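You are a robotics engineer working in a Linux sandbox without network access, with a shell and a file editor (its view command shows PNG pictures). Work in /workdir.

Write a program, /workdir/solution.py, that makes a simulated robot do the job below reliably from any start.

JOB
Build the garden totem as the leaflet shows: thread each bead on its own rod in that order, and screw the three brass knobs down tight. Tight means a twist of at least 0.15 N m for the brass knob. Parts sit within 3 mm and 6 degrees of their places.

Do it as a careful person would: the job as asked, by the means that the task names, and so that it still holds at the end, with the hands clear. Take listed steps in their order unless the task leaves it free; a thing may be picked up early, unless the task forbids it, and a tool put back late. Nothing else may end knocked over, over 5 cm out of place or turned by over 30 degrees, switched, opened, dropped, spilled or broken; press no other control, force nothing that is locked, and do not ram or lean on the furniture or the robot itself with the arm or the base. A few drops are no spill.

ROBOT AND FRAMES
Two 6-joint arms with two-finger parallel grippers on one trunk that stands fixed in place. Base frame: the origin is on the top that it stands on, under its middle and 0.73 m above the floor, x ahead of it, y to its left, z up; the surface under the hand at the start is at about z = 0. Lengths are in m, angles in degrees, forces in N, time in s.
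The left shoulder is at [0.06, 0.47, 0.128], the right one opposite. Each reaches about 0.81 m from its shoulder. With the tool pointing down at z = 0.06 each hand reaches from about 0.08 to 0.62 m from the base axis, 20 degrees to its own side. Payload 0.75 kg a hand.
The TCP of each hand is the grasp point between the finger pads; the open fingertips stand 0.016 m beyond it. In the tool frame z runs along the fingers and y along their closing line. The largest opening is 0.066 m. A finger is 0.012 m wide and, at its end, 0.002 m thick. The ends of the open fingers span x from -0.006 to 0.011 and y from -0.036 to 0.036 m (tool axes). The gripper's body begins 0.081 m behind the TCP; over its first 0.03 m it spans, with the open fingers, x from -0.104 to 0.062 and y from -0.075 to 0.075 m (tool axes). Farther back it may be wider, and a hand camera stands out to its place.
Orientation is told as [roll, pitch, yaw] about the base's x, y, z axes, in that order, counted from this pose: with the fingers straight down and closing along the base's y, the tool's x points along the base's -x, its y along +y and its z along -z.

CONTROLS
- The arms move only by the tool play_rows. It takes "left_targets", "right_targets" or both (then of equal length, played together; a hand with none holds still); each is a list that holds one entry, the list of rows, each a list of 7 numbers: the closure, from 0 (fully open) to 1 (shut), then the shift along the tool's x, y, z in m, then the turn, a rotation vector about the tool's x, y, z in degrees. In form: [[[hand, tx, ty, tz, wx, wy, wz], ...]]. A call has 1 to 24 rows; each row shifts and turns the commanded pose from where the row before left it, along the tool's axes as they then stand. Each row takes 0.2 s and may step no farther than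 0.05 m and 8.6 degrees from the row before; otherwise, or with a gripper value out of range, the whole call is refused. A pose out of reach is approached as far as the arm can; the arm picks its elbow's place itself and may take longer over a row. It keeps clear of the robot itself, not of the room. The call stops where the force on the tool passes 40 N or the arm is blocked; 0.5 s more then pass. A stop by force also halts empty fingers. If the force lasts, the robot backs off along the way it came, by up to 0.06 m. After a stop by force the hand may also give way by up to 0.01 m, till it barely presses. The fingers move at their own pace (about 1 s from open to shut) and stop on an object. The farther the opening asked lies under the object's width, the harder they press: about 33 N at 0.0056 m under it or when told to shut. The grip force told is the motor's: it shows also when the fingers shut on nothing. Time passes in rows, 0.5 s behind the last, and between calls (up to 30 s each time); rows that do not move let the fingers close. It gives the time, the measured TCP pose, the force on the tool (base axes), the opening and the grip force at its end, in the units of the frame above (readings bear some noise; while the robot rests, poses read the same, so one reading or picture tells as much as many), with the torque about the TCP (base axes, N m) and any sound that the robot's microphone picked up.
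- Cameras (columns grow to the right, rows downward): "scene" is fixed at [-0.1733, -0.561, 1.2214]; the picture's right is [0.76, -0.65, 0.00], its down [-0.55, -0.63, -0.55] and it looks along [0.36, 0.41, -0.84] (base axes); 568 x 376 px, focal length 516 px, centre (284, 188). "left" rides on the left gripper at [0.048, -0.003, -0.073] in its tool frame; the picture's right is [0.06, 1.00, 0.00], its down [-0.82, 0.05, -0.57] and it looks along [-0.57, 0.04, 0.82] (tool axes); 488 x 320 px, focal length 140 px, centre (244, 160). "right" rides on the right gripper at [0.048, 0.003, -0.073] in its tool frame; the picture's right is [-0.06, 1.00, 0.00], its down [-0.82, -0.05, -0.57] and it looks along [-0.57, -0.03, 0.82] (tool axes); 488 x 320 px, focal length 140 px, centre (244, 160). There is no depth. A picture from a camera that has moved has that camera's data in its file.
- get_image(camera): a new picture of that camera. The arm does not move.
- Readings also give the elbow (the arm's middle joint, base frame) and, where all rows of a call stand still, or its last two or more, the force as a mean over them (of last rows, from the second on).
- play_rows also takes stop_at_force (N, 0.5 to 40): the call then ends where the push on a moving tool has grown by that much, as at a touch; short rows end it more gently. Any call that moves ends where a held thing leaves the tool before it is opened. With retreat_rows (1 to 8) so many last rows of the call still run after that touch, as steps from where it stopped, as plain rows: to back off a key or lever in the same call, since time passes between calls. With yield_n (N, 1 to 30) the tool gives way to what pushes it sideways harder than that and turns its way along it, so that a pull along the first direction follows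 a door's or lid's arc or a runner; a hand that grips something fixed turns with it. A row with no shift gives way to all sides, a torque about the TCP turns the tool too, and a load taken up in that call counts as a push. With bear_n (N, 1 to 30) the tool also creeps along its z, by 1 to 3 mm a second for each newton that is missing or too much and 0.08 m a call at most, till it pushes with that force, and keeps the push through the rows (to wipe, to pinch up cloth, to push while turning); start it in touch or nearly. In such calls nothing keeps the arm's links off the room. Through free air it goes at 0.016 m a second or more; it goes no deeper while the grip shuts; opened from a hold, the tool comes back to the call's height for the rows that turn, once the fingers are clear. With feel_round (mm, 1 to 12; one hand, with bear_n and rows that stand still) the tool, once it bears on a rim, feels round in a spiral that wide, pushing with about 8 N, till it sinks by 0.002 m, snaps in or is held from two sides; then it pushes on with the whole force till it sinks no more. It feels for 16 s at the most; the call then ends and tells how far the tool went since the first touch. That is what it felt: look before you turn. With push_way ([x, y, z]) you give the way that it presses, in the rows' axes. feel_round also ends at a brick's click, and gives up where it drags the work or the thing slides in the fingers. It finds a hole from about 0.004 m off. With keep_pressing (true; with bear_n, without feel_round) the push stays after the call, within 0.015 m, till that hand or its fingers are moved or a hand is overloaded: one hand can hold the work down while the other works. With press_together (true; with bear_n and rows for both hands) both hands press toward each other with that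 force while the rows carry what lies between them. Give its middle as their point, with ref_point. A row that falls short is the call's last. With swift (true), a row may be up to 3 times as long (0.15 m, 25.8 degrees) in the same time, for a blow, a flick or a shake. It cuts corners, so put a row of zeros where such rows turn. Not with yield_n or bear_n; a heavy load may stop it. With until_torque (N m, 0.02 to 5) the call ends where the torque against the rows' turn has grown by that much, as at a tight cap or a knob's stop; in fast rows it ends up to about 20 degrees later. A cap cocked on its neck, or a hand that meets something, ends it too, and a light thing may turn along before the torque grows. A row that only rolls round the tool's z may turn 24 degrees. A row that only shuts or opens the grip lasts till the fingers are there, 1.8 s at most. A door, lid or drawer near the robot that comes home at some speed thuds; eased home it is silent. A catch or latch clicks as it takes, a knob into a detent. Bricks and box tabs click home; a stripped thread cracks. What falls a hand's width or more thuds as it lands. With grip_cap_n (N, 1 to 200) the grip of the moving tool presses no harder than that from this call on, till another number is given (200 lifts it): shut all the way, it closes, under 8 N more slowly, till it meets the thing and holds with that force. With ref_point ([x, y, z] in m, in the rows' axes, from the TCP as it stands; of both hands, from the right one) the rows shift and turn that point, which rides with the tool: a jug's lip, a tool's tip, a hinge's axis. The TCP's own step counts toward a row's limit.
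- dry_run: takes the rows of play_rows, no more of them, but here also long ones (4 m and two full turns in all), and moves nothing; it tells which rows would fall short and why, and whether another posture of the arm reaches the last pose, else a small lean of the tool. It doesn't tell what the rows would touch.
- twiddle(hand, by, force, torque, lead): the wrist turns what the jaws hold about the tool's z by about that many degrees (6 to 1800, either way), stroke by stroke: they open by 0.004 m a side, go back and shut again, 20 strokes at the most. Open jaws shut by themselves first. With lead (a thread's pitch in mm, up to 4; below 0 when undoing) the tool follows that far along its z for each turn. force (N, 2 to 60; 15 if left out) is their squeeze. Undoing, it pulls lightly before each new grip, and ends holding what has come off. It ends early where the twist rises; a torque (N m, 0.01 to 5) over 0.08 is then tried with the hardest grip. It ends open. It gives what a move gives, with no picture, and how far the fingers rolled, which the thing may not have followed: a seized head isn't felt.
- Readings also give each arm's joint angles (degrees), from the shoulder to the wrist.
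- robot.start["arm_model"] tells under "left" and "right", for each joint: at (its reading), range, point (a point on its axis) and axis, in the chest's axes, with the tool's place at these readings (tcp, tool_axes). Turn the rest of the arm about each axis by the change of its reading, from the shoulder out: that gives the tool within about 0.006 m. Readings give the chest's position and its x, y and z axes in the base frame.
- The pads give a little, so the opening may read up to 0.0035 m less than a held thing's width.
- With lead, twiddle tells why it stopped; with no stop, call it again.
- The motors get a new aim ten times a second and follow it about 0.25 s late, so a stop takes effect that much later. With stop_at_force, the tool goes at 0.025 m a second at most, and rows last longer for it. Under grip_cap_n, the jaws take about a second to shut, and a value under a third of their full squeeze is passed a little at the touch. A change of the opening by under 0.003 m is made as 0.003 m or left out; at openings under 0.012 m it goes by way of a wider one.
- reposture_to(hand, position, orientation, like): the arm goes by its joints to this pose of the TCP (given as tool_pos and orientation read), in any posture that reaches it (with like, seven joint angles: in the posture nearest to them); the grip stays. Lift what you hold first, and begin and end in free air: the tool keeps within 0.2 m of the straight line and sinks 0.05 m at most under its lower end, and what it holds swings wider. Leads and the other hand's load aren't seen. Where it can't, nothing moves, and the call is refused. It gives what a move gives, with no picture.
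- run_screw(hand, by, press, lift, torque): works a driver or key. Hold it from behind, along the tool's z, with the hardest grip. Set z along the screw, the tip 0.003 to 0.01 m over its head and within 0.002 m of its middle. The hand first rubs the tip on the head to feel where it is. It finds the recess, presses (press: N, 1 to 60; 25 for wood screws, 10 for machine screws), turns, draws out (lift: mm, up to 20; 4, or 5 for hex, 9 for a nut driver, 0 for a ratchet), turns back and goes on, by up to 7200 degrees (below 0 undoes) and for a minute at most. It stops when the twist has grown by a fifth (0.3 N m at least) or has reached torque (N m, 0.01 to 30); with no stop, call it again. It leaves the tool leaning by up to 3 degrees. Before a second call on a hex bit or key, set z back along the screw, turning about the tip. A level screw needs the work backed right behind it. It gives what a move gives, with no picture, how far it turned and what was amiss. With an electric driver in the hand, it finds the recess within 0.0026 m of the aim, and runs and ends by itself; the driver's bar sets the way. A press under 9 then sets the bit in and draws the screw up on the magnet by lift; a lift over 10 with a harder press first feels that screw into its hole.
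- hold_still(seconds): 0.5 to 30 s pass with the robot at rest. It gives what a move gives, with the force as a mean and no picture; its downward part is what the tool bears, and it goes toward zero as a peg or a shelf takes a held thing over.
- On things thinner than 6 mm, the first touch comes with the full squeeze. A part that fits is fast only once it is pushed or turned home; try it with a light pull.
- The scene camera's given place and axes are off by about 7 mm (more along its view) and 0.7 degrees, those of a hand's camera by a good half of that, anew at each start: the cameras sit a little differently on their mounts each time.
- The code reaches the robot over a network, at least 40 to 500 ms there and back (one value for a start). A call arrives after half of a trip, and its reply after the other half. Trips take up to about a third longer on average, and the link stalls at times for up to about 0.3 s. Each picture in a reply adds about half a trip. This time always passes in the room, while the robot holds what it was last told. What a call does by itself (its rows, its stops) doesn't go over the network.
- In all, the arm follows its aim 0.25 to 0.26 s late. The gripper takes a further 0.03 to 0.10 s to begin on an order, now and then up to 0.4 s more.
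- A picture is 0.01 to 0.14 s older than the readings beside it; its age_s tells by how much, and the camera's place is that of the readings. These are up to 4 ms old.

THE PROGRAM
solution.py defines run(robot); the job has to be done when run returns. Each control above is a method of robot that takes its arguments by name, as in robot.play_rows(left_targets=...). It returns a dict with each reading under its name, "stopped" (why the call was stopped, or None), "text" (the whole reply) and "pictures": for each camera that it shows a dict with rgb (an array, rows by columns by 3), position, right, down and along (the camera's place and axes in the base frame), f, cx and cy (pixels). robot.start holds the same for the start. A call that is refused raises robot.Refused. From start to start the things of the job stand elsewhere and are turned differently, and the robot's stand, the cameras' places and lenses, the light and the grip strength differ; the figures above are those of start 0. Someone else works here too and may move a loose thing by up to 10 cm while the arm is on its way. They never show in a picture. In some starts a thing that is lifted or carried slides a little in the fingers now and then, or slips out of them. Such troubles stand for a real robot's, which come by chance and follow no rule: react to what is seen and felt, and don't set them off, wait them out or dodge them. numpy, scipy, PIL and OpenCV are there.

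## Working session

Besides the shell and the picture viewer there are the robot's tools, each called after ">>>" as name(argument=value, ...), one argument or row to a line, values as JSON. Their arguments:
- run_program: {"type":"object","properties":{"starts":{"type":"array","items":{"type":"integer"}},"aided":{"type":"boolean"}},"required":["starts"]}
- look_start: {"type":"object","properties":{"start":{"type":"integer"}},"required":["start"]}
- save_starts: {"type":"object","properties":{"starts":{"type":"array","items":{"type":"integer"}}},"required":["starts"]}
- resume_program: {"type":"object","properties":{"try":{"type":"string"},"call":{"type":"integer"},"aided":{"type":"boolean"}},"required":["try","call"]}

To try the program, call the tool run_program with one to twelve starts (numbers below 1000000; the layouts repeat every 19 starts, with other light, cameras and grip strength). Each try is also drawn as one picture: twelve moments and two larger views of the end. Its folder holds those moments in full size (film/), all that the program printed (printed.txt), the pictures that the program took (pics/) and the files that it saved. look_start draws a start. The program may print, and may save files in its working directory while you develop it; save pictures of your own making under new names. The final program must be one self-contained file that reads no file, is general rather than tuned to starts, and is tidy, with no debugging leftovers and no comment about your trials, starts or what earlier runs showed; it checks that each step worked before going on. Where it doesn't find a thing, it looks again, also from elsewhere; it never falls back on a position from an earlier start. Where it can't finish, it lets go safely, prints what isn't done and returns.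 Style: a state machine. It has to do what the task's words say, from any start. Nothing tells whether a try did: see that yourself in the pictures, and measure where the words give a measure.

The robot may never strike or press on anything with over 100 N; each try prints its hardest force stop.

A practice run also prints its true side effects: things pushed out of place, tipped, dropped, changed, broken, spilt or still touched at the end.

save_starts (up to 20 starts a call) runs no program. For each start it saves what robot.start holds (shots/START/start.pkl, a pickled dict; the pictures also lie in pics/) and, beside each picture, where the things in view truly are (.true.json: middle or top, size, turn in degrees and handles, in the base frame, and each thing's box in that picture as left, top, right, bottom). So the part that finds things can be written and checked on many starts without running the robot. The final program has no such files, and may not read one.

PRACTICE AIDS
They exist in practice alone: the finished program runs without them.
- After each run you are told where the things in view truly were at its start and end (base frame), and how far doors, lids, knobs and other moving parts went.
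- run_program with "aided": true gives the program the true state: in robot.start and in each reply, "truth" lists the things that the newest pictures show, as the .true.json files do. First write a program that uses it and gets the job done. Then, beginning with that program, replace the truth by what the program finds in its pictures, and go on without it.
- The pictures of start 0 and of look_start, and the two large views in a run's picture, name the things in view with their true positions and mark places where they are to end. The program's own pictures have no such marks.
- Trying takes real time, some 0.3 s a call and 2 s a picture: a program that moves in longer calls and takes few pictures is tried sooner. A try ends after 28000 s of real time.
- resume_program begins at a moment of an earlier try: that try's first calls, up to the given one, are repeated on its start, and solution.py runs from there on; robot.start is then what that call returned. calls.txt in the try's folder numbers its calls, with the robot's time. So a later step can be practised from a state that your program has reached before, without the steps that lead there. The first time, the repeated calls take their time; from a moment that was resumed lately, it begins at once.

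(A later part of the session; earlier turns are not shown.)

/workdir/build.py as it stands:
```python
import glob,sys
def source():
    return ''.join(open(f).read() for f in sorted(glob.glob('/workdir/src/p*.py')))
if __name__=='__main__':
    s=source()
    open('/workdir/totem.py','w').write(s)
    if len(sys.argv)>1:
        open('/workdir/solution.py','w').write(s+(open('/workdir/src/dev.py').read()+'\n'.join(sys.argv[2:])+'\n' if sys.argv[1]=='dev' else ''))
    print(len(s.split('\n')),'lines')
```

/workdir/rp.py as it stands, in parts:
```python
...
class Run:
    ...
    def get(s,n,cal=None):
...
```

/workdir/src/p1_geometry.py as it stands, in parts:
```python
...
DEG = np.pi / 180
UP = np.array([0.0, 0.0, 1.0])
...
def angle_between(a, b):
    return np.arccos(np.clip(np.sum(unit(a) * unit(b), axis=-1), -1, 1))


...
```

```bash
cd /workdir && cat src/p3_scene.py; cat rp.py
```

```text
# ---------------------------------------------------------------------------------------------
# Finding the things on the table
# ---------------------------------------------------------------------------------------------

GLAZES = ("green", "blue", "brown", "yellow", "white")
FLAT = [0.05, 0.05, 0.0007, 0.3 * DEG, 0.3 * DEG, 0.1]     # spreads of a part that sits flat
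FREE = [0.05, 0.05, 0.006, 0.4, 0.4, 0.4]                  # and of one that may lie anyhow
SEEN = 0.3                                                 # agreement that shows a thing is there


def grid(xs, ys, height):
    return np.stack([*np.meshgrid(xs, ys, indexing="ij"), np.full((len(xs), len(ys)), height)], -1)


def learn_wood(views):
    """Take each camera's colour for the board, whose middle lies straight ahead of the robot."""
    points = grid(np.arange(0.24, 0.44, 0.01), np.arange(-0.3, 0.31, 0.01), BOARD_SIZE[2])
    for calibration in {view.calibration for view in views}:
        colours = [view.sample(view.project(points)[0])[view.sees(points, view.bare, 0)]
                   for view in views if view.calibration is calibration]
        logs = np.log(np.concatenate(colours) + 4)
        light = logs.mean(1, keepdims=True)
        calibration.wood = np.median(logs - light, 0) + np.median(light)


def blobs(view):
    """Patches of a part's size in a glaze that stands out, as (glaze, pixel, height)."""
    tint = view.tint(cv2.GaussianBlur(view.rgb, (0, 0), 0.6))
    for glaze in GLAZES[:-1]:
        mask = ((MATERIALS[glaze](*tint) > 0.5) & (view.bare < 0)).astype(np.uint8)
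        for outline in cv2.findContours(mask, cv2.RETR_EXTERNAL, cv2.CHAIN_APPROX_SIMPLE)[0]:
            moments = cv2.moments(cv2.convexHull(outline))
            if moments["m00"] >= 6:
                pixel = np.array([moments["m10"], moments["m01"]]) / moments["m00"]
                depth = view.project(view.on_level(pixel, 0.023))[1]
                area = moments["m00"] * (depth / view.focal) ** 2 / np.linalg.norm(view.rays(pixel))
                if 0.012 < 2 * np.sqrt(area / np.pi) < 0.07:
                    yield glaze, pixel, 0.023


def holes(view):
    """Dark pits in a bare clay face, as (the glaze round it or else "barrel", pixel, height)."""
    light = cv2.GaussianBlur(np.log(view.rgb[..., 0] + 20), (0, 0), 0.8)
    pits = (light == cv2.erode(light, np.ones((7, 7)))) & (view.bare < 0)
    pits &= cv2.blur(light, (9, 9)) - light > 0.08
    for pixel in np.argwhere(pits)[:, ::-1].astype(float):
        rings = view.on_level(pixel, 0.031) + [circle(0.0075, 0), circle(0.015, -0.003)]
        face, body = np.moveaxis(view.tint(view.sample(view.project(rings)[0])), 1, 0)
        depth = np.sort(face[2])[1] - view.tint(view.sample(pixel[None, None]))[2].item()
        if depth > 0.25 and MATERIALS["wood"](*face).mean() > 0.4:
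            share, glaze = max((MATERIALS[glaze](*body).mean(), glaze) for glaze in GLAZES)
            yield glaze if share > 0.4 else "barrel", pixel, 0.031


def sightings(view):
    return [(word, pixel, height) for word, pixel, height in (*blobs(view), *holes(view))
            if within_sight(view, view.on_level(pixel, height))]


def within_sight(view, point):
    sight = view.position - point
    return np.linalg.norm(sight) < 0.48 and unit(sight)[2] > 0.45 and -0.1 < point[0] < 0.8


def align_views(views):
    """A first calibration: the joint offsets that bring all sightings of a part together."""
    seen = [(view, word, pixel, height) for view in views for word, pixel, height in sightings(view)
            if view.on_level(pixel, height)[0] < 0.47]
    alike = np.array([[a[0] is not b[0] and a[1] == b[1] for b in seen] for a in seen])
    calibrations = list(dict.fromkeys(view.calibration for view in views))
    stiffness = np.concatenate([c.joints.spread for c in calibrations]) ** -2.0
    for blur in np.geomspace(0.02, 0.004, 10):
        motions = {view: joint_twists(view.calibration.side, view.joints) for view in views}
        points, jacobian = np.zeros((len(seen), 2)), np.zeros((len(seen), 2, len(stiffness)))
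        for k, (view, _, pixel, height) in enumerate(seen):
            point, ray = view.on_level(pixel, height), view.rays(pixel)
            moves = motions[view][:3] + np.cross(motions[view][3:].T, point).T
            slot = 6 * calibrations.index(view.calibration)
            points[k] = point[:2]
            jacobian[k, :, slot:slot + 6] = moves[:2] - np.outer(ray[:2] / ray[2], moves[2])
        bonds = alike * np.exp(-np.sum((points[:, None] - points) ** 2, 2) / (2 * blur ** 2))
        bonds /= np.sqrt(np.outer(bonds.sum(1) + 1, bonds.sum(1) + 1)) * blur ** 2
        springs = np.diag(bonds.sum(1)) - bonds
        pull = -stiffness * np.concatenate([c.joints.value for c in calibrations])
        matrix = np.diag(stiffness)
        for axis in range(2):
            matrix += jacobian[:, axis].T @ springs @ jacobian[:, axis]
            pull -= jacobian[:, axis].T @ springs @ points[:, axis]
        for calibration, step in zip(calibrations, np.linalg.solve(matrix, pull).reshape(-1, 6)):
            calibration.joints.shift(step)
        for view in views:
            view.place()


def overlay(views, points, material):
    """How well each point of a grid suits a material, mostly by the nearest views of it."""
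    total, weights = 0, 1e-3
    for view in views:
        weight = view.sees(points, view.bare, 0) / np.sum((points - view.position) ** 2, -1) ** 2
        suits = MATERIALS[material](*view.tint(view.sample(view.project(points)[0])))
        total, weights = total + weight * suits, weights + weight
    return (total / weights).astype(np.float32)


def find_rectangle(views, material, size, height):
    """The place and axes of the level rectangle that best stands out as this material."""
    cell = 0.005
    points = grid(np.arange(0.05, 0.62, cell), np.arange(-0.55, 0.55, cell), height)
    suits = overlay(views, points, material)
    span = np.arange(-int(size[1] / cell * 0.7), int(size[1] / cell * 0.7) + 1) * cell
    best = []
    for yaw in np.arange(-90, 90, 4) * DEG:
        outside = (abs(grid(span, span, 0) @ turn(2, yaw)) - size / 2)[..., :2].max(-1)
        inner, rim = outside < 0, (outside >= 0) & (outside < 0.025)
        kernel = (inner / inner.sum() - rim / rim.sum()).astype(np.float32)
        match = cv2.filter2D(suits, -1, kernel, borderType=cv2.BORDER_REPLICATE)
        best.append((match.max(), yaw, match.argmax()))
    _, yaw, cell_index = max(best)
    return points.reshape(-1, 3)[cell_index], turn(2, yaw)


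def best_views(views, point, count):
    """Near views that show a point, from directions as different as there are."""
    views = [view for view in views if within_sight(view, point)
             and view.sees(point + circle(0.015, 0, 4), view.bare, 0).all()]
    chosen = []

    def cost(view):
        sight = view.position - point
        repeats = sum(np.exp(-angle_between(sight, c.position - point) / 0.3) for c in chosen)
        return np.linalg.norm(sight) * (1 + repeats)

    while views and len(chosen) < count:
        chosen.append(min(views, key=cost))
        views.remove(chosen[-1])
    return chosen


def seeds(views, base):
    """Places at which several sightings agree, each with a word of the kinds it may be."""
    seen = {}
    for view in views:
        for word, pixel, height in sightings(view):
            height += BASE_SIZE[2] * (base.inside(view.on_level(pixel, height + BASE_SIZE[2])) > 0)
            seen.setdefault(word, []).append(view.on_level(pixel, height)[:2])
    for word, points in seen.items():
        points = np.array(points)
        while len(points):
            apart = np.linalg.norm(points[:, None] - points, axis=2)
            middle = np.exp(-(apart / 0.008) ** 2).sum(1).argmax()
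            group = points[apart[middle] < 0.011]
            place = np.r_[group.mean(0), 0.02]
            if len(group) >= min(2, len(best_views(views, place, 3)) / 2):
                yield word, place
            points = points[apart[middle] > 0.019]


def lying_axes(kind):
    """The ways other than flat in which a kind may come to rest."""
    ways = ([(45, range(0, 360, 60)), (90, range(0, 360, 60)), (135, range(0, 360, 60)), (180, [0])]
            if kind == KNOB else [(35, range(0, 360, 90)), (90, range(0, 180, 45))])
    return [turn(2, azimuth * DEG) @ turn(1, tilt * DEG) @ UP
            for tilt, azimuths in ways for azimuth in azimuths]


class Scene:
    """Where everything is. Loose parts are those that still have to go on a rod."""

    def __init__(self, views):
        learn_wood(views)
        adjust([Fingers(np.zeros(3))], views[::2], (20, 10, 5), calibrate=True)
        for view in views:
            view.place()
        align_views(views)
        place, axes = find_rectangle(views, "wood", BOARD_SIZE, BOARD_SIZE[2])
        self.board = Board(place, axes, [0.02, 0.02, 0, 0, 0, 0.05])
        adjust([self.board], views, (6, 3))
        self.leaflet = max((self.try_leaflet(across, views[::2]) for across in (-0.06, -0.02, 0.02, 0.06)),
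                           key=lambda leaflet: agreement(leaflet, views[::2]))
        self.base, self.loose, self.mistakes = None, [], []
        self.find_base(views)
        self.find_parts(views)
        self.refine(views)

    def try_leaflet(self, across, views):
        """Fit the leaflet, which stands behind the board, from a guess of how far to the left."""
        leaflet = Leaflet(self.board.world(BOARD_SIZE * [0.5, 0, -1] + [0.04, across, 0]),
                          self.board.axes @ turn(1, SHEET_LEAN - np.pi / 2),
                          [0.02, 0.03, 0.001, 0.003, 0.01, 0.06])
        adjust([leaflet], views, (14, 8, 5, 3))
        return leaflet

    def refine(self, views):
        """Fit all things and both calibrations together."""
        beads = [part for part in self.loose if part.kind != KNOB]
        adjust([self.board, self.base, *beads, Fingers(np.zeros(3))], views, (4, 3, 2),
               self.bodies(), calibrate=True)
        adjust([self.leaflet], views, (3, 2), self.bodies())
        for part in self.loose:
            self.settle(part, best_views(views, part.position, 5))

    def missing(self, view):
        """The kinds that are neither loose nor on a rod, nor in the hand that took this view."""
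        known = [part.kind for part in [*self.loose, view.load] if part] + sum(self.base.stacks, [])
        return list((Counter(BEADS + [KNOB] * len(LEAFLET)) - Counter(known)).elements())

    def bodies(self, without=None):
        return [body for body in [self.base, *self.loose] if body is not without]

    def ground(self, point):
        return max(self.board.ground(point), self.base.ground(point))

    def find_base(self, views):
        """Look for the base, and tell its front by the label."""
        height = BOARD_SIZE[2] + BASE_SIZE[2]
        stacks = self.base.stacks if self.base else [[] for _ in RODS]
        base = Base(*find_rectangle(views, "slate", BASE_SIZE, height), [[] for _ in RODS])
        adjust([base], views, (5, 3))
        label = grid(np.linspace(0.027, 0.038, 4), np.linspace(-0.04, 0.04, 12), 0)
        back, front = (overlay(views, base.world(label * sign), "dark").mean() for sign in (1, -1))
        self.base = Base(base.position, base.axes @ turn(2, np.pi * (front > back)), stacks)

    def follow_base(self, views):
        """Fit the base anew from where it stood; False, and no change, if it is not found there."""
        before, self.base = self.base, self.base.levelled()
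        for reaches in ((9, 5), (3, 2)):
            adjust([self.base], views, reaches, self.bodies())
        found = agreement(self.base, views, self.bodies()) > SEEN
        self.base = self.base if found else before
        return found

    def follow_rod(self, rod, view):
        """Move the base by the little that brings a rod's end to where a close view shows it."""
        end = Rod(self.base, rod, [0.001, 0.001, 0.0002, 0, 0, 0])
        adjust([end], [view], (2, 2), [self.base])
        self.base.position = self.base.position + end.position - self.base.tip(rod)
        return agreement(end, [view], [self.base]) > SEEN / 2

    def topmost(self, rod, view):
        """The part that a rod should bear last, as a view shows it; None if it does not."""
        seated, fits = self.base.threaded(rod)[-1], []
        rest = Base(self.base.position, self.base.axes, self.base.stacks)
        rest.stacks[rod] = rest.stacks[rod][:-1]
        view = view.behind([rest] if seated.kind != KNOB else [])
        for rise in (0, THREAD) if seated.kind == KNOB else (0,):
            part = Part(seated.kind, seated.position + rise * UP, UP, [0.001, 0.001, 0.004, 0, 0, 0])
            adjust([part], [view], (8, 4, 2))
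            fits.append((agreement(part, [view]), part))
        score, part = max(fits, key=lambda fit: fit[0])
        return part if score > SEEN else None

    def try_part(self, kind, place, axis, views, close=False):
        """Fit one kind at a place; gives the merit of the fit, and the part."""
        part = Part(kind, place, axis, FREE[:3] + [0, 0, 0])
        part.position[2] = self.ground(place) + part.shape.extent(-axis[2])
        adjust([part], views, (10, 5) if close else ())
        part.loosen(FREE)
        adjust([part], views, (4, 3, 2))
        clearance = part.position[2] - part.shape.extent(-part.axis[2])
        resting = -0.006 < clearance < max(self.ground(place), BOARD_SIZE[2]) + 0.008
        near = np.hypot(*(part.position - place)[:2]) < 0.02
        return merit(part, views) if resting and near else 0.0, part

    def find_parts(self, views, lying=True):
        """Look for the kinds that are missing, and take the best fits as loose parts."""
        wanted, tried = self.missing(views[-1]), []
        views = [view.behind(self.base.parts) for view in views]

        def overlaps(place, radius):
            return any(np.hypot(*(place - part.position)[:2]) < 0.7 * (radius + part.shape.radius)
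                       for part in self.loose)

        places = [(word, place, best_views(views, place, 3)) for word, place in seeds(views, self.base)
                  if self.leaflet.local(place)[2] > 0 or abs(self.leaflet.local(place)[1]) > 0.22]
        for upright, enough in ((True, 0.07), (False, 0.005))[:1 + lying]:
            for (word, place, near), kind in product(places, sorted(set(wanted))):
                suits = word in kind.replace("brass", "yellow")
                if suits and near and not overlaps(place, 0.005):
                    tried += [self.try_part(kind, place, axis, near)
                              for axis in ([UP] if upright else lying_axes(kind))]
            for score, part in sorted(tried, key=lambda trial: -trial[0]):
                mistaken = any(kind == part.kind and np.linalg.norm(place - part.position) < 0.01
                               for kind, place in self.mistakes) and score < 0.05
                if (score > enough and part.kind in wanted and not mistaken
                        and not overlaps(part.position, part.shape.radius)):
                    wanted.remove(part.kind)
                    self.loose.append(part)
                    self.settle(part, best_views(views, part.position, 5))

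    def settle(self, part, views, reaches=(3, 2)):
        """Set a part flat on what it stands on if it is nearly so, and fit it again."""
        edge = min(abs(slab.inside(part.position)) for slab in (self.board, self.base))
        flat = part.tilt < (25 if edge > part.shape.radius else 8) * DEG
        if flat:
            part.axes = np.eye(3)
            part.position = np.r_[part.position[:2], self.ground(part.position) + part.shape.half]
        part.loosen(FLAT if flat else FREE)
        adjust([part], views, reaches, self.bodies(without=part))

    def follow_part(self, part, views):
        """Fit a loose part anew from where it lay; False, and no change, if it is not found there."""
        before = copy(part)
        part.loosen(FLAT if part.tilt < 2 * DEG else [0.05, 0.05, 0.001, 0.05, 0.05, 0.05])
        adjust([part], views, (8, 4, 2), self.bodies(without=part))
        found = agreement(part, views, self.bodies(without=part)) > SEEN
        if not found:
            part.position, part.axes = before.position, before.axes
        return found

    def recognise(self, part, views):
        """Learn from close views how a part lies; if it is not there, it is loose no more."""
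        views = [view.behind(self.base.parts) for view in views]
        score, best = max((self.try_part(part.kind, part.position, axis, views, close=True)
                           for axis in [UP, part.axis, *lying_axes(part.kind)]),
                          key=lambda trial: trial[0])
        if score < 0.01:
            self.loose.remove(part)
            self.mistakes.append((part.kind, part.position))
            return False
        part.position, part.axes = best.position, best.axes
        self.settle(part, views)
        return True

    def in_doubt(self, part, views):
        """Whether views that should show a loose part well fail to."""
        views, others, trial = best_views(views, part.position, 3), self.bodies(part), copy(part)
        if evidence(part, views, others)[1] < 4 * part.shape.radius:
            return False
        trial.loosen([0.004, 0.004, 0.001, 0, 0, 0])
        adjust([trial], views, (4, 2), others)
        return agreement(trial, views, others) < SEEN / 2

    def review(self, views, thorough=False):
        """Look for the parts that are missing or not where they were; True if any was found."""
        doubted = [part for part in self.loose if self.in_doubt(part, views)]
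        self.loose = [part for part in self.loose if part not in doubted]
        count = len(self.loose)
        if self.missing(views[-1]):
            self.find_parts(views, lying=thorough)
        found = len(self.loose) > count
        for part in doubted:
            self.loose += [part] if part.kind in self.missing(views[-1]) else []
        return found
from dev import *
import glob,json
from PIL import Image
class Run:
    def __init__(s,name):
        s.dir=glob.glob(f'/workdir/runs/{name}*')[0];s.log=pickle.load(open(s.dir+'/log.pkl','rb'))
        s.files=[f for f in sorted(glob.glob(s.dir+'/pics/*.png'),key=lambda f:int(os.path.basename(f).split('_')[0])) if not os.path.basename(f).startswith('000')]
        s.files=s.files[-len(s.log):]
    def get(s,n,cal=None):
        e=s.log[n-1];d=pickle.loads(e['blob']);c=Calibration.__new__(Calibration);c.side=e['side']
        j,m,c.wood,c.camera_position,c.camera_axes=(pickle.loads(s.log[cal-1]['blob']) if cal else d)['cal'][c.side]
        c.joints=Unknown(np.array([0.9,0.6,0.7,2.3,1.5,2.3])*DEG);c.mount=Unknown([0.004]*3+[0.4*DEG]*3);c.joints.value=j;c.mount.value=m
        def P(t):
            if t is None: return None
            p=Part(t[0],t[1]);p.axes=t[2];return p
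        pic=dict(e['picture'],rgb=np.array(Image.open(s.files[n-1]).convert('RGB')))
        v=View(c,pic,e['gap'],P(d['load']));v.entry=e;S=None
        if 'base' in d:
            S=Scene.__new__(Scene);S.board=Board(*d['board'][1:]);S.leaflet=Leaflet(*d['leaflet'][1:]);S.base=Base(*d['base'][1:],d['stacks'])
            S.base.stacks=d['stacks'];S.loose=[P(t) for t in d['loose']];S.mistakes=[]
            S.part=min(S.loose,key=lambda p:np.linalg.norm(p.position-d['part'][1]),default=None) if d['part'] else None
        return v,S
    def where(s,*states): return [e['n'] for e in s.log if e['state'] in states]
def room(load,v):
    p=Part(load.kind,v.from_tool(load.position),v.tool_axes@load.axis);p.held=True;p.frame=v.tool_axes;return p
```

```bash
cd /workdir && cat all7.sh t7.py dev.py mont.py; cat t15.py; ls; ls runs
```

```text
python build.py; (python t7.py 0 1 2 3 4 5 6 7 8 9 > a.txt 2>&1 & python t7.py 10 11 12 13 14 15 16 17 18 > b.txt 2>&1; wait); cat a.txt b.txt | cut -c1-260
from t1 import *
SEL=[0,1,2,3,4,5,6,7,9,11]
def one(n):
    G,cals,V=load(n);V=[v for i,v in enumerate(V) if i%12 in SEL]
    t=time.process_time();S=Scene(V);t=time.process_time()-t
    b=G['base'];bad=[]
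    K=[(p,G['parts'][p.kind]) for p in S.loose if p.kind in G['parts']]
    D=np.array([(p.position-g['centre'])*1000 for p,g in K]);X=np.array([g['centre'][:2] for p,g in K])-[0.33,0]
    ok=np.hypot(*D[:,:2].T)<15;A=np.zeros((len(X),2,3));A[:,0,0]=A[:,1,1]=1;A[:,0,2]=-X[:,1];A[:,1,2]=X[:,0]
    s=np.linalg.lstsq(A[ok].reshape(-1,3),D[ok,:2].ravel())[0];D[:,:2]-=A@s
    for (p,g),d in zip(K,D):
        gt=min(g['tilt'],180-g['tilt'])
        if np.hypot(*d[:2])>3 or abs(p.tilt/DEG-gt)>6: bad.append('%s %d,%d,%d t%d/%d'%(p.kind,*d,p.tilt/DEG,gt))
    sc=sorted((round(float(agreement(p,best_views(V,p.position,4),S.bodies(p))),2),p.kind) for p in S.loose)
    lf=S.board.local(S.leaflet.position)
    print(n,'%.0fs'%t,'gauge',s.round(),'sd',np.std(D[ok],0).round(1),'lf',(lf[:2]*1000-[140,0]).round(0),round(S.leaflet.value[5]/DEG,1),'kn',[round(p.tilt/DEG) for p in S.loose if p.kind==KNOB],sc[0],S.missing(V[0]) or '',bad or '','BASE' if abs((np.arctan2(S.base.axes[1,0],S.base.axes[0,0])/DEG-b['yaw']-90+180)%360-180)>3 else '',flush=True)
    return S,V,G
def stored(n):
    S,C,P=pickle.load(open(f'gt/S{n}.pkl','rb'));G,_,V=load(n);V=[v for i,v in enumerate(V) if i%12 in SEL]
    for i,(v,p) in enumerate(zip(V,P)): v.calibration=C[i//len(SEL)];v.play.value=p;v.place()
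    return S,V,G
if __name__=='__main__':
    for n in map(int,sys.argv[1:]):
        S,V,G=one(n);pickle.dump((S,[v.calibration for v in V[::len(SEL)]],[v.play.value for v in V]),open(f'gt/S{n}.pkl','wb'))
import os
os.environ['OPENBLAS_NUM_THREADS']='1'
import pickle,time,sys
import totem as T
from totem import *
from mont import mont
cv2.setNumThreads(1)
np.set_printoptions(precision=4,suppress=True,linewidth=200)
def load(n,true_cal=False):
    G=pickle.load(open(f'/workdir/gt/{n}.pkl','rb'));st=G['start'];cals={}
    for h in SIDES:
        R=Rotation.from_euler('xyz',st[h+'_orientation'],degrees=True).as_matrix()@TOOL_DOWN
        c=cals[h]=Calibration(h,st['pictures'][h],np.array(st[h+'_tool_pos']),R)
        if true_cal:
            x=G['cal'][h];c.joints.value=x[:6].copy();c.mount.value=np.r_[x[6:9],c.camera_axes@x[9:]]
    V=[View(cals[v['h']],v['pic'],0.0659) for v in G['views']]
    return G,cals,V
def draw(view,bodies,centre=None,half=40,zoom=5,others=(),reach=2):
    if centre is None: x0=y0=0;w,h=view.size
    else:
        p=view.project(np.array(centre))[0];x0,y0=int(p[0])-half,int(p[1])-half;w=h=2*half
    M=np.array([[zoom,0,-x0*zoom+(zoom-1)/2],[0,zoom,-y0*zoom+(zoom-1)/2]],float)
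    im=np.clip(cv2.warpAffine(view.rgb,M,(int(w*zoom),int(h*zoom)),flags=cv2.INTER_CUBIC),0,255).astype(np.uint8)
    for b in bodies:
        cover=view.cover(fingers=False) if b.held else view.cover(others)
        for c in b.contours(view):
            t=trace(view,c,cover,reach)
            if t is None: continue
            t=list(vars(t).values())[:4];px=view.project(t[0])[0]
            for p,n,f,cl in zip(px,*t[1:]):
                a=M@[*p,1];e=M@[*(p+n*f),1]
                cv2.circle(im,tuple((a*16).astype(int)),int(10+2*zoom),(255,0,0),-1,cv2.LINE_AA,4)
                if cl>0.15: cv2.circle(im,tuple((e*16).astype(int)),int(8+2*zoom),(0,255,255) if cl>0.5 else (255,0,255),-1,cv2.LINE_AA,4)
    return im
import sys, numpy as np
from PIL import Image, ImageDraw
def mont(files, out, cols=2, scale=1, labels=None):
    ims=[Image.open(f).convert('RGB') if isinstance(f,str) else Image.fromarray(f) for f in files]
    ims=[i.resize((int(i.width*scale),int(i.height*scale)),Image.LANCZOS) for i in ims]
    w=max(i.width for i in ims);h=max(i.height for i in ims)
    rows=(len(ims)+cols-1)//cols
    M=Image.new('RGB',(w*cols,h*rows))
    for k,i in enumerate(ims):
        d=ImageDraw.Draw(i)
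        l=labels[k] if labels else (files[k] if isinstance(files[k],str) else str(k))
        d.text((2,2),str(l)[-40:],fill=(255,0,255))
        M.paste(i,((k%cols)*w,(k//cols)*h))
    M.save(out)
if __name__=='__main__':
    mont(sys.argv[4:],sys.argv[1],int(sys.argv[2]),float(sys.argv[3]))
from t7 import *
class FA:
    def __init__(s,side,cal): s.side=side;s.calibration=cal;s.joints=inverse(side,np.array([0.26,0.45*SIDES[side],0.26]),hand_pose(0,0))
def lean(R): return round(angle_between(R[:,2],-UP)/DEG)
def sim(n,verb=False):
    S,V,G=stored(n);arms={v.calibration.side:FA(v.calibration.side,v.calibration) for v in V}
    S.base.__class__=Base
    out=[];t0=time.process_time()
    P=Planner(S,arms)
    if not all(P.screwing_side(r) for r in RODS):
        plan,rod,pull=P.pull();out.append('PULL %s r%d %s l%d'%(plan.side,rod,pull[:2].round(3),lean(plan.axes)));S.base=S.base.dragged(rod,pull)
    steps=[(r,LEAFLET[r][k]) for k in range(6) for r in RODS if k<len(LEAFLET[r])]+[(r,KNOB) for r in RODS]
    for rod,kind in steps:
        o=kind[:2]+kind.split()[1][0]+':'
        part=min([p for p in S.loose if p.kind==kind],key=lambda p:np.linalg.norm(p.position-S.base.tip(rod)))
        for k in range(4):
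            P=Planner(S,arms);g=P.grasp(part,rod)
            if not g: o+='NOGRASP';S.loose.remove(part);break
            a=arms[g.side]
            try:
                pre=g.joints(g.point+BACK_OFF*backwards(g.axes));w=P.route(a,pre,opening(part));a.joints=pre
                S.loose.remove(part);P=Planner(S,arms);d=P.delivery(g.side,g.held,rod)
                o+='%s%d/%d'%(g.side[0],lean(g.axes),angle_between(g.held.axis,-UP)/DEG)
                if d.on_rod:
                    above=d.joints(S.base.tip(rod)+(0.016+part.shape.half)*UP)
                    v=[v for v in V if v.calibration.side==g.side][0];v.gap=2*part.shape.radius
                    b=S.base;q=P.viewpoint(v,np.array([b.tip(rod),b.tip(rod)-0.03*UP,b.top(rod),*b.world(b.POINTS[::16])]),above,g.held)
                    w2=P.route(a,q,v.gap,g.held);a.joints=q;w3=P.route(a,above,v.gap,g.held);a.joints=above
                    o+='f%d(%d%d%d)'%((d.point[2]-b.top(rod)[2]-part.shape.half)*1000+.5,len(w),len(w2),len(w3))
                    if verb: print(kind,'look',(b.tip(rod)-forward(g.side,q)[0])@forward(g.side,q)[1],lean(forward(g.side,q)[1]),(q/DEG).round(),(above/DEG).round(),round(g.cost,1))
                    break
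                top=d.axes@g.held.axis;t=angle_between(top,UP)
                o+='>t%d '%(t/DEG);q=d.joints(d.point+BACK_OFF*backwards(d.axes));P.route(a,q,0.03,g.held);a.joints=q
                part=Part(kind,d.point,UP if t<0.6 else unit(top*[1,1,0]));part.position[2]=0.012+part.shape.extent(-part.axis[2]);S.loose.append(part)
            except Interrupted as e:
                o+=' !!'+str(e)
                if part in S.loose: S.loose.remove(part)
                break
        else: o+='LOOP';S.loose.remove(part)
        S.base.stacks[rod].append(kind)
        if verb or not re.fullmatch(r'...:[lr](0|7|14)/\d+f([0-4]?\d)\(\d+\)',o): out.append(o)
    print(n,'%.0fs'%(time.process_time()-t0),' | '.join(out),flush=True)
import re
if __name__=='__main__':
    for n in map(int,sys.argv[1:]): sim(n,len(sys.argv)==2)
a.txt
all7.sh
b.txt
build.py
cal1.py
cal2.py
cal3.pkl
cal3.py
col.py
crops.py
data.py
dev.py
ed.py
exp1.py
exp10.py
exp11.py
exp12.py
exp2.py
exp3.py
exp4.py
exp5.py
exp6.py
exp7.py
exp8.py
exp9.py
fric.py
fric2.py
fric3.py
gt
gt.py
lib0.py
lib1.py
lib2.py
mont.py
pics
plotj.py
rp.py
runs
shape.py
shots
solution.py
src
src_old1
start0
t1.py
t10.py
t11.py
t12.py
t13.py
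t14.py
t15.py
t16.py
t17.py
t2.py
t3.py
t4.py
t5.py
t6.py
t7.py
t8.py
t9.py
totem.py
u1.py
u2.py
u3.py
u4.py
u5.py
u6.py
u7.py
u8.py
u9.py
v
002_start3
003_start3
004_start3
005_start3
006_start3
007_start3
008_start19
008_start20
008_start21
008_start22
009_start19
009_start23
009_start24
009_start25
009_start26
009_start27
009_start28
009_start29
009_start30
009_start31
009_start32
009_start33
010_start34
010_start35
010_start36
010_start37
011_start3
012_start19
012_start27
012_start36
013_start3
014_start3
015_start3
016_start3
017_start3
018_start3
019_start26
020_start26
021_start27
022_start3
023_start0
023_start1
023_start3
```

```bash
cd /workdir && ls runs/023_start1 runs/023_start1/* | head -40; grep -n "did not arrive" -B12 runs/023_start1/printed.txt | head -80
```

```text
runs/023_start1/calls.txt
runs/023_start1/film.png
runs/023_start1/log.pkl
runs/023_start1/printed.txt
runs/023_start1/solution.py

runs/023_start1:
calls.txt
film
film.png
log.pkl
pics
printed.txt
solution.py

runs/023_start1/film:
00_0s.png
01_25s.png
02_51s.png
03_76s.png
04_133s.png
05_169s.png
06_230s.png
07_288s.png
08_361s.png
09_456s.png
10_563s.png
11_689s.png

runs/023_start1/pics:
000_left.json
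000_left.png
000_right.json
000_right.png
000_scene.json
000_scene.png
008_left.json
008_left.png
010_left.json
010_left.png
244-     follow_rod True 0.31 [-0.7 -0.1 -0. ] tip [350.  21.7 162. ]
245-     best_plan left cost 0.2 lean 2 slant 0 rod True at [351.2 21.9 120.5] gap 61
246-thread t548 c245 p63 cpu43 rod 0 blue disc #1
247-     move [-0.2 -0.6 -0.9]
248-     centre [-0.2 -0.6 3.1]
249-     move [ 0.8 -1.8 13. ]
250-thread: the bead does not go on the rod
251-recover t555 c248 p63 cpu43 rod 0 blue disc #1
252-inspect t558 c249 p63 cpu43 rod 0 blue disc #2
253-     fit_load 0.67 [3.7 0.1 7.9] tilt 0 (was [3.8 0.1 7.9] 0) gap 50.7
254-     best_plan left cost 0.3 lean 2 slant 0 rod True at [351.2 21.9 120.5] gap 61
255-aim t558 c250 p64 cpu43 rod 0 blue disc #2
256:aim: the hand did not arrive
257-recover t560 c251 p64 cpu43 rod 0 blue disc #2
258-inspect t563 c252 p64 cpu43 rod 0 blue disc #3
259-     fit_load 0.68 [3.7 0.1 8.1] tilt 0 (was [3.7 0.1 7.9] 0) gap 50.7
260-     best_plan left cost 0.2 lean 2 slant 0 rod True at [351.2 21.9 120.5] gap 61
261-aim t563 c253 p65 cpu43 rod 0 blue disc #3
262:aim: the hand did not arrive
263-recover t565 c254 p65 cpu43 rod 0 blue disc #3
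264-inspect t568 c255 p65 cpu43 rod 0 blue disc #4
265-     fit_load 0.69 [3.6 0.1 8. ] tilt 0 (was [3.7 0.1 8.1] 0) gap 50.7
266-     best_plan left cost 0.2 lean 2 slant 0 rod True at [351.2 21.9 120.5] gap 61
267-aim t568 c256 p66 cpu43 rod 0 blue disc #4
268:aim: the hand did not arrive
269-recover t570 c257 p66 cpu43 rod 0 blue disc #4
270-inspect t572 c258 p66 cpu43 rod 0 blue disc #5
271-     fit_load 0.68 [3.5 0.1 8.1] tilt 0 (was [3.6 0.1 8. ] 0) gap 50.7
272-     best_plan left cost 0.2 lean 2 slant 0 rod True at [351.2 21.9 120.5] gap 61
273-aim t572 c259 p67 cpu43 rod 0 blue disc #5
274:aim: the hand did not arrive
275-recover t574 c260 p67 cpu43 rod 0 blue disc #5
276-inspect t577 c261 p67 cpu43 rod 0 blue disc #6
277-     fit_load 0.67 [3.5 0.1 8.1] tilt 0 (was [3.5 0.1 8.1] 0) gap 50.7
278-     best_plan left cost 0.2 lean 2 slant 0 rod True at [351.2 21.9 120.5] gap 61
279-aim t577 c262 p68 cpu43 rod 0 blue disc #6
280:aim: the hand did not arrive
```

```bash
cd /workdir && (sh all7.sh > all7.out 2>&1 &) ; sed -n 225,310p runs/023_start1/printed.txt | cut -c1-170; sed -n 243,268p runs/023_start1/calls.txt | cut -c1-300
```

```text
release t512 c229 p59 cpu42 rod 2 blue tapered #1
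     move [-0.6 -0.2 -0.4]
     move [ 0.5 0.2 -0.2]
verify t519 c232 p59 cpu42 rod 2 green barrel #1
     follow_base True 0.67 [ 1.8 -0.8 0.4] [-0.1 -0.2 -1. ]
     topmost 0.80 [-1.  0.4 1.3]
approach t521 c234 p60 cpu42 rod 0 blue disc #1
     best_plan left cost 0.8 lean 0 slant 0 rod False at [469.5 237.4 20.9] gap 66
     follow_part True 0.93 [ 0.7 0.5 -0.1] at [470.2 237.9 20.8]
grasp t536 c239 p61 cpu42 rod 0 blue disc #1
     move [0.4 0.9 0.2]
     centre [0.4 0.9 0.2]
     move [ 0.2 -0.4 0.1]
inspect t544 c242 p61 cpu42 rod 0 blue disc #1
     fit_load 0.70 [3.5 0.1 8.2] tilt 0 (was [ 2.8 -0.  8.7] 0) gap 50.7
     best_plan left cost 0.3 lean 1 slant 0 rod True at [357.1 21.1 118.4] gap 61
aim t544 c243 p62 cpu42 rod 0 blue disc #1
     fit_load 0.59 [3.8 0.1 7.9] tilt 0 (was [3.5 0.1 8.2] 0) gap 50.7
     follow_base True 0.71 [-3.5 0.6 0.5] [ 0.7 -1.1  0.9]
     follow_rod True 0.31 [-0.7 -0.1 -0. ] tip [350.  21.7 162. ]
     best_plan left cost 0.2 lean 2 slant 0 rod True at [351.2 21.9 120.5] gap 61
thread t548 c245 p63 cpu43 rod 0 blue disc #1
     move [-0.2 -0.6 -0.9]
     centre [-0.2 -0.6 3.1]
     move [ 0.8 -1.8 13. ]
thread: the bead does not go on the rod
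recover t555 c248 p63 cpu43 rod 0 blue disc #1
inspect t558 c249 p63 cpu43 rod 0 blue disc #2
     fit_load 0.67 [3.7 0.1 7.9] tilt 0 (was [3.8 0.1 7.9] 0) gap 50.7
     best_plan left cost 0.3 lean 2 slant 0 rod True at [351.2 21.9 120.5] gap 61
aim t558 c250 p64 cpu43 rod 0 blue disc #2
aim: the hand did not arrive
recover t560 c251 p64 cpu43 rod 0 blue disc #2
inspect t563 c252 p64 cpu43 rod 0 blue disc #3
     fit_load 0.68 [3.7 0.1 8.1] tilt 0 (was [3.7 0.1 7.9] 0) gap 50.7
     best_plan left cost 0.2 lean 2 slant 0 rod True at [351.2 21.9 120.5] gap 61
aim t563 c253 p65 cpu43 rod 0 blue disc #3
aim: the hand did not arrive
recover t565 c254 p65 cpu43 rod 0 blue disc #3
inspect t568 c255 p65 cpu43 rod 0 blue disc #4
     fit_load 0.69 [3.6 0.1 8. ] tilt 0 (was [3.7 0.1 8.1] 0) gap 50.7
     best_plan left cost 0.2 lean 2 slant 0 rod True at [351.2 21.9 120.5] gap 61
aim t568 c256 p66 cpu43 rod 0 blue disc #4
aim: the hand did not arrive
recover t570 c257 p66 cpu43 rod 0 blue disc #4
inspect t572 c258 p66 cpu43 rod 0 blue disc #5
     fit_load 0.68 [3.5 0.1 8.1] tilt 0 (was [3.6 0.1 8. ] 0) gap 50.7
     best_plan left cost 0.2 lean 2 slant 0 rod True at [351.2 21.9 120.5] gap 61
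aim t572 c259 p67 cpu43 rod 0 blue disc #5
aim: the hand did not arrive
recover t574 c260 p67 cpu43 rod 0 blue disc #5
inspect t577 c261 p67 cpu43 rod 0 blue disc #6
     fit_load 0.67 [3.5 0.1 8.1] tilt 0 (was [3.5 0.1 8.1] 0) gap 50.7
     best_plan left cost 0.2 lean 2 slant 0 rod True at [351.2 21.9 120.5] gap 61
aim t577 c262 p68 cpu43 rod 0 blue disc #6
aim: the hand did not arrive
recover t579 c263 p68 cpu43 rod 0 blue disc #6
inspect t581 c264 p68 cpu43 rod 0 blue disc #7
     fit_load 0.70 [3.6 0.1 8. ] tilt 0 (was [3.5 0.1 8.1] 0) gap 50.7
     best_plan left cost 0.2 lean 2 slant 0 rod True at [351.2 21.9 120.5] gap 61
aim t581 c265 p69 cpu43 rod 0 blue disc #7
     fit_load 0.63 [3.3 0.1 8.1] tilt 0 (was [3.6 0.1 8. ] 0) gap 50.7
     follow_base True 0.63 [ 1.3 -0. -0.7] [-1.2 -0.4  0.2]
     follow_rod True 0.34 [-0.1 0.2 -0. ] tip [350.3 24.6 161.7]
     best_plan left cost 0.1 lean 2 slant 0 rod True at [351.8 24. 120.2] gap 61
thread t583 c267 p70 cpu43 rod 0 blue disc #7
     move [ 0.3 -0.1 0.5]
     centre [ 0.3 -0.1 4.5]
     move [ 0.3 -0.9 12.9]
thread: the bead does not go on the rod
recover t590 c270 p70 cpu43 rod 0 blue disc #7
inspect t593 c271 p70 cpu43 rod 0 blue disc #8
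     fit_load 0.68 [3.5 0.1 7.9] tilt 0 (was [3.3 0.1 8.1] 0) gap 50.7
     best_plan left cost 0.2 lean 2 slant 0 rod True at [351.8 24. 120.2] gap 61
aim t593 c272 p71 cpu44 rod 0 blue disc #8
     fit_load 0.65 [3.3 0.1 8.1] tilt 0 (was [3.5 0.1 7.9] 0) gap 50.7
     follow_base True 0.67 [ 0.1 -0.1 -0.3] [-0.2  0.1  0.1]
     follow_rod True 0.35 [-0. 0. -0.] tip [350.6 25.2 161.2]
     best_plan left cost 0.1 lean 2 slant 0 rod True at [352.1 24.3 119.8] gap 61
thread t595 c274 p72 cpu44 rod 0 blue disc #8
     move [ 0.4 -0.7 0.4]
     centre [ 0.1 -0.5 9. ]
     move [-0. -0.3 13.4]
thread: the bead does not go on the rod
recover t605 c279 p72 cpu44 rod 0 blue disc #8
inspect t608 c280 p72 cpu44 rod 0 blue disc #9
243 548.0 s get_image
244 550.2 s play_rows
245 552.5 s play_rows
246 555.2 s play_rows
247 557.6 s play_rows
248 557.7 s get_image
249 560.5 s play_rows
250 562.9 s play_rows
251 563.0 s get_image
252 565.1 s play_rows
253 567.6 s play_rows
254 567.6 s get_image
255 569.6 s play_rows
256 572.1 s play_rows
257 572.2 s get_image
258 574.1 s play_rows
259 576.6 s play_rows
260 576.7 s get_image
261 578.7 s play_rows
262 581.1 s play_rows
263 581.2 s get_image
264 583.1 s play_rows
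265 583.2 s get_image
266 585.1 s play_rows
267 587.3 s play_rows
268 590.3 s play_rows
```

```bash
cd /workdir && cat > w1.py <<'E'
from rp import *
R=Run('023_start1')
for n in range(62,72):
    v,S=R.get(n);print(n,v.entry['state'],(v.reading/DEG).round(1),(v.tool_position*1000).round(),round(angle_between(v.tool_axes[:,2],-UP)/DEG))
E
python w1.py; ls runs/023_start1/pics | sed -n 120,150p | tr '\n' ' '; cat runs/023_start1/pics/248_left.json
```

```text
62 inspect [-29.1  26.4  79.3   1.3  74.7 -53.1] [473. 240.  90.] 0
63 aim [-59.2  38.9  36.6  14.5  97.  -56.2] [380.  21. 207.] 15
64 inspect [-57.4  48.7  14.2   2.9 115.6 -55.6] [354.  20. 219.] 2
65 inspect [-58.5  43.1  16.    8.2 110.  -26.5] [363.  19. 266.] 12
66 inspect [-57.7  43.1  14.2   4.8 110.4 -11.4] [360.  17. 274.] 13
67 inspect [-57.8  42.8  14.2   5.  109.5 -10.7] [361.  15. 277.] 14
68 inspect [-58.   42.3  15.3   4.9 109.1 -10.8] [359.  14. 277.] 14
69 inspect [-58.   42.8  14.2   5.  109.9 -10.2] [359.  15. 277.] 13
70 aim [-57.9  33.1  46.5   4.8  86.1 -11.7] [367.   5. 208.] 15
71 inspect [-57.5  43.1  24.8   2.7 109.4 -11. ] [352.  21. 220.] 3
255_right.png 259_right.json 259_right.png 262_right.json 262_right.png 271_right.json 271_right.png 277_left.json 277_left.png 281_left.json 281_left.png 283_left.json 283_left.png 288_left.json 288_left.png 292_left.json 292_left.png 295_left.json 295_left.png 298_left.json 298_left.png 301_left.json 301_left.png 304_left.json 304_left.png 306_left.json 306_left.png 312_left.json 312_left.png 314_left.json 314_left.png cat: runs/023_start1/pics/248_left.json: No such file or directory
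```

```bash
cd /workdir && grep -n "brass knob" runs/023_start3/printed.txt | head -3; awk '/examine.*brass knob/{f=1} f' runs/023_start3/printed.txt | head -150 | cut -c1-150
```

```text
372:verify t849 c385 p100 cpu49 rod 0 brass knob #3
442:verify t975 c452 p120 cpu56 rod 1 brass knob #1
475:examine t1049 c502 p139 cpu66 rod 0 brass knob #1
examine t1049 c502 p139 cpu66 rod 0 brass knob #1
     recognise True 0.60 [470.7 -64.8 22.6] tilt 0
approach t1062 c507 p141 cpu67 rod 0 brass knob #1
     best_plan left cost 4.2 lean 28 slant 28 rod False at [470.7 -64.8 22.6] gap 43
     follow_part True 0.82 [3.4 0.2 0.4] at [474.2 -64.6 23.1]
grasp t1079 c513 p142 cpu69 rod 0 brass knob #1
     move [-1.9 -0.4 -3.4]
     centre [ 0.2 -0.5 -3.1]
     move [-1.4 -0.1 -2.7]
inspect t1090 c517 p142 cpu69 rod 0 brass knob #1
     fit_load 0.85 [ 2.6 -0.1 3.1] tilt 28 (was [1.7 0. 6. ] 28) gap 24.5
     best_plan left cost 3.2 lean 28 slant 28 rod False at [380. 360.  29.3] gap 35
put_down t1090 c518 p143 cpu69 rod 0 brass knob #1
     fit_load 0.86 [ 2.4 -0.  3.3] tilt 28 (was [ 2.6 -0.1 3.1] 28) gap 24.5
     move [-0.9 0.9 -1.2]
     move [ 0.2 0.8 -0.3]
examine t1110 c524 p144 cpu72 rod 0 brass knob #2
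     recognise True 0.71 [377.7 361.1 24.2] tilt 0
approach t1118 c529 p146 cpu72 rod 0 brass knob #2
     best_plan left cost 0.5 lean 0 slant 0 rod False at [377.7 361.1 24.2] gap 43
     follow_part True 0.91 [ 0.5 -0.4 0.3] at [378.2 360.7 24.5]
grasp t1124 c532 p147 cpu73 rod 0 brass knob #2
     move [ 0.1 0.4 -0.7]
     centre [ 0.1 0.4 -0.7]
     move [-0.3 -0.3 0.5]
inspect t1134 c535 p147 cpu73 rod 0 brass knob #2
     fit_load 0.81 [ 0.3 -0.  4.2] tilt 0 (was [-0.9 -0.  6.3] 0) gap 24.5
     best_plan left cost 0.2 lean 0 slant 0 rod True at [310.6 90.7 172.8] gap 34
aim t1134 c536 p148 cpu73 rod 0 brass knob #2
     fit_load 0.73 [0.3 0. 3.9] tilt 0 (was [ 0.3 -0.  4.2] 0) gap 24.5
     follow_base True 0.88 [-0.2 1.3 0.3] [ 0.3  0.4 -0.1]
     follow_rod True 0.32 [ 0.1 -0.2 0. ] tip [311.3 91.1 162.5]
     best_plan left cost 0.1 lean 1 slant 0 rod True at [311.4 91.1 173.5] gap 34
thread t1139 c538 p149 cpu74 rod 0 brass knob #2
     move [-1.6 0.5 0.2]
     centre [-0.4 0.4 4.3]
     move [-0.4 -0.4 0.3]
screw t1147 c542 p149 cpu74 rod 0 brass knob #2
regrip t1150 c544 p149 cpu74 rod 0 brass knob #2
     topmost 0.63 [ 0.7 -0.9 6.6]
     move [-0.7 -0.9 2.6]
     centre [-0.3 -0.6 2.8]
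screw t1160 c549 p150 cpu74 rod 0 brass knob #2
regrip t1165 c551 p150 cpu74 rod 0 brass knob #2
     topmost 0.71 [ 0.6 -0.4 4.7]
     move [-0.9 -0.4 4.1]
     centre [-0.5 -0.2 5.6]
screw t1177 c558 p151 cpu74 rod 0 brass knob #2
regrip t1182 c560 p151 cpu74 rod 0 brass knob #2
     topmost 0.70 [ 1. -0.1 3.6]
     move [-1.3 -1.1 0.6]
     centre [-0.5 -0.  1.9]
screw t1196 c568 p152 cpu74 rod 0 brass knob #2
regrip t1201 c570 p152 cpu74 rod 0 brass knob #2
     topmost 0.60 [ 1.1 -1.  3.5]
     move [-1.3 0.4 2.6]
     centre [-0.1 -0.1 2.9]
screw t1210 c575 p153 cpu74 rod 0 brass knob #2
regrip t1215 c577 p153 cpu74 rod 0 brass knob #2
     topmost 0.66 [ 4.4 -0.4 2.2]
     move [-1.4 -1.1 1.8]
     centre [-1. -0.4 2.9]
screw t1228 c585 p154 cpu74 rod 0 brass knob #2
regrip t1233 c587 p154 cpu74 rod 0 brass knob #2
     topmost 0.63 [ 4.6 -0.6 2.2]
     move [-0.7 -1.  2.3]
     centre [-0.2 -0.5 2.2]
screw t1242 c592 p155 cpu74 rod 0 brass knob #2
regrip t1248 c594 p155 cpu74 rod 0 brass knob #2
     topmost 0.59 [ 4.6 -0.6 1. ]
     move [-0.2 -0.1 3.7]
     centre [-0.2 -0.1 3.7]
screw t1256 c598 p156 cpu74 rod 0 brass knob #2
    ! 1259.7 [] stopped in row 13 (left hand): the torque grew by the amount asked; the commanded pose is now the measured one
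tighten t1260 c599 p156 cpu74 rod 0 brass knob #2
twists [0.22, 0.26, 0.33, 0.29, 0.32] 0.0241
twists [0.26, 0.35, 0.37, 0.26, 0.17] 0.0234
twists [0.16, 0.3, 0.34, 0.17, 0.18] 0.0223
examine t1284 c621 p156 cpu76 rod 1 brass knob #1
     recognise True 0.63 [514.5  7.2 15. ] tilt 48
approach t1299 c628 p158 cpu77 rod 1 brass knob #1
     best_plan left cost 4.5 lean 28 slant 20 rod False at [514.5  7.2 15. ] gap 43
     follow_part True 0.81 [-4.2 -0.8 1.9] at [510.3  6.5 16.8]
grasp t1309 c632 p159 cpu77 rod 1 brass knob #1
     move [-1.7 -2. -1.8]
     centre [-0.1 0.2 -1.5]
     move [-2.2 -2. -1.4]
inspect t1319 c636 p159 cpu77 rod 1 brass knob #1
     fit_load 0.80 [-0.9 -0.  6.7] tilt 21 (was [-0.8 -0.  7.8] 21) gap 24.5
     best_plan left cost 3.2 lean 22 slant 22 rod False at [380. 360.  26.7] gap 35
put_down t1319 c637 p160 cpu78 rod 1 brass knob #1
     fit_load 0.58 [-0.3 0.  5.8] tilt 21 (was [-0.9 -0.  6.7] 21) gap 24.5
     move [ 2.3 -1.1 5.5]
     move [-0.3 -1.3 -0.1]
examine t1334 c642 p161 cpu83 rod 1 brass knob #2
     recognise True 0.61 [384.3 360.8 27. ] tilt 176
approach t1345 c647 p163 cpu84 rod 1 brass knob #2
     best_plan left cost 9.1 lean 36 slant 140 rod False at [384.3 360.8 27. ] gap 43
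     follow_part True 0.52 [ 3.8 -3. -0.1] at [388.1 357.8 26.9]
grasp t1358 c651 p164 cpu86 rod 1 brass knob #2
     move [-0.5 -0.5 0.9]
     centre [-0.5 -0.5 0.9]
     move [-0.2 -1. -1.1]
inspect t1367 c654 p164 cpu86 rod 1 brass knob #2
     fit_load 0.78 [-1.3 -0.1 10.5] tilt 141 (was [-0.3 -0.  8.1] 141) gap 24.5
     best_plan left cost 6.6 lean 0 slant 141 rod False at [420. 360.  24.2] gap 35
put_down t1367 c655 p165 cpu86 rod 1 brass knob #2
     fit_load 0.73 [-1.3 -0.1 10.4] tilt 141 (was [-1.3 -0.1 10.5] 141) gap 24.5
     move [1. 0.9 3.1]
     move [ 0.1 -0.3 0.2]
examine t1384 c661 p166 cpu89 rod 1 brass knob #3
     recognise False 0.01 [420. 360.  24.2] tilt 141
     review found; last brass knob [406.7 364.5 33.7]
examine t1393 c666 p168 cpu95 rod 1 brass knob #4
     recognise True 0.72 [406.3 365.1 31.7] tilt 29
approach t1405 c671 p170 cpu96 rod 1 brass knob #4
     best_plan left cost 1.6 lean 28 slant 5 rod False at [406.3 365.1 31.7] gap 43
     follow_part True 0.65 [1.5 1. 0.3] at [407.8 366.1 32. ]
grasp t1422 c675 p171 cpu101 rod 1 brass knob #4
     move [-1.9 0.5 -1.1]
     centre [-0.2 0.1 -0.4]
     move [0.9 0. 2. ]
inspect t1433 c679 p171 cpu101 rod 1 brass knob #4
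     fit_load 0.66 [-1.5 -0.3 10.1] tilt 0 (was [-0.9 -0.  8.9] 0) gap 24.1
     best_plan left cost 3.1 lean 6 slant 6 rod False at [380. 360.  23.5] gap 35
put_down t1433 c680 p172 cpu101 rod 1 brass knob #4
     fit_load 0.80 [ 1. -0.  7.4] tilt 8 (was [-1.5 -0.3 10.1] 0) gap 24.1
     move [3.4 0.1 8.4]
     move [1.2 1.5 0. ]
examine t1452 c686 p173 cpu105 rod 1 brass knob #5
     recognise True 0.27 [381.7 358.2 25.6] tilt 0
approach t1462 c691 p175 cpu106 rod 1 brass knob #5
     best_plan left cost 2.1 lean 0 slant 0 rod False at [381.7 358.2 25.6] gap 43
     follow_part True 0.58 [ 2.7 -0.6 0.9] at [384.4 357.6 26.5]
grasp t1471 c694 p176 cpu109 rod 1 brass knob #5
     move [ 1. -1.1 0.4]
     centre [-0.2 0.5 0.5]
     move [ 0.9 -0.2 -0.2]
inspect t1481 c698 p176 cpu109 rod 1 brass knob #5
     fit_load 0.67 [ 2.7 -0.1 1.8] tilt 1 (was [-0.5 -0.  9.6] 1) gap 24.5
     best_plan left cost 0.6 lean 1 slant 1 rod True at [311.  11. 201.1] gap 34
aim t1481 c699 p177 cpu109 rod 1 brass knob #5
     fit_load 0.58 [ 1.1 -0.1 5.2] tilt 1 (was [ 2.7 -0.1 1.8] 1) gap 24.5
     follow_base True 0.65 [ 3.9 2. -0.8] [ 0.1 -0.  -1.5]
     follow_rod True 0.31 [ 0.1 -0.2 0. ] tip [314.8 12.7 189.4]
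     best_plan left cost 0.3 lean 1 slant 1 rod True at [314.9 12.7 200.4] gap 34
thread t1491 c702 p178 cpu110 rod 1 brass knob #5
     move [ 1.3 -0.3 4.6]
     centre [ 0.4 0.1 11.4]
     move [ 1.3 0. 12.5]
```

```bash
cd /workdir && cat all7.out; cat a.txt b.txt | cut -c1-250
```

```text
1883 lines
0 17s gauge [-4. -0. -4.] sd [0.3 0.6 0.3] lf [46.  3.] -0.7 kn [150, 44, 0] (0.35, 'green barrel')   
1 27s gauge [ -6.  -2. -10.] sd [0.2 0.4 0.5] lf [46.  2.] -0.3 kn [27, 139, 61] (0.37, 'green barrel')   
2 24s gauge [ 2. -1. -5.] sd [0.2 0.4 0.2] lf [44.  1.] 0.2 kn [0, 0, 121] (0.28, 'white round')   
3 18s gauge [ 1. -3. -7.] sd [0.2 0.2 0.3] lf [49.  7.] -2.5 kn [91, 141, 139] (0.34, 'green barrel')   
4 15s gauge [3. 4. 9.] sd [0.4 0.6 0.5] lf [44.  1.] 0.3 kn [35, 0, 53] (0.4, 'blue barrel')   
5 16s gauge [5. 3. 7.] sd [0.2 0.8 0.9] lf [39. 25.] -0.1 kn [0, 0, 0] (0.18, 'yellow barrel')  ['yellow barrel 0,0,-3 t0/27'] 
6 23s gauge [-4. -0.  6.] sd [0.2 0.4 0.2] lf [45.  1.] 0.0 kn [0, 0, 97] (0.42, 'green barrel')   
7 27s gauge [-0. -1. -1.] sd [0.3 0.3 0.2] lf [ 46. -16.] -0.0 kn [28, 0, 33] (0.32, 'green barrel')   
10 20s gauge [8. 0. 1.] sd [0.2 0.3 0.2] lf [45.  2.] -0.3 kn [134, 0, 87] (0.34, 'green barrel')   
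11 18s gauge [-1. -4. -2.] sd [0.2 0.3 0.4] lf [44.  5.] -1.2 kn [0, 13, 0] (0.31, 'yellow barrel')   
12 18s gauge [-1. -1. -6.] sd [0.2 0.5 0.3] lf [ 33. -27.] -0.9 kn [46, 97, 94] (0.34, 'white round')   
13 19s gauge [-4.  3.  4.] sd [0.2 0.3 0.4] lf [39. 20.] 0.9 kn [94, 0, 83] (0.36, 'green barrel')   
14 24s gauge [-1. -0.  1.] sd [0.2 0.3 0.3] lf [39. 59.] -2.7 kn [0, 9, 0] (0.37, 'yellow barrel')   
15 21s gauge [-2.  5. 16.] sd [0.3 0.2 0.4] lf [43. -0.] 0.3 kn [30, 0, 91] (0.39, 'blue barrel')   
16 30s gauge [ 0. -3. -1.] sd [0.2 0.4 0.3] lf [46.  2.] -0.2 kn [151, 0, 0] (0.4, 'green barrel')   
```

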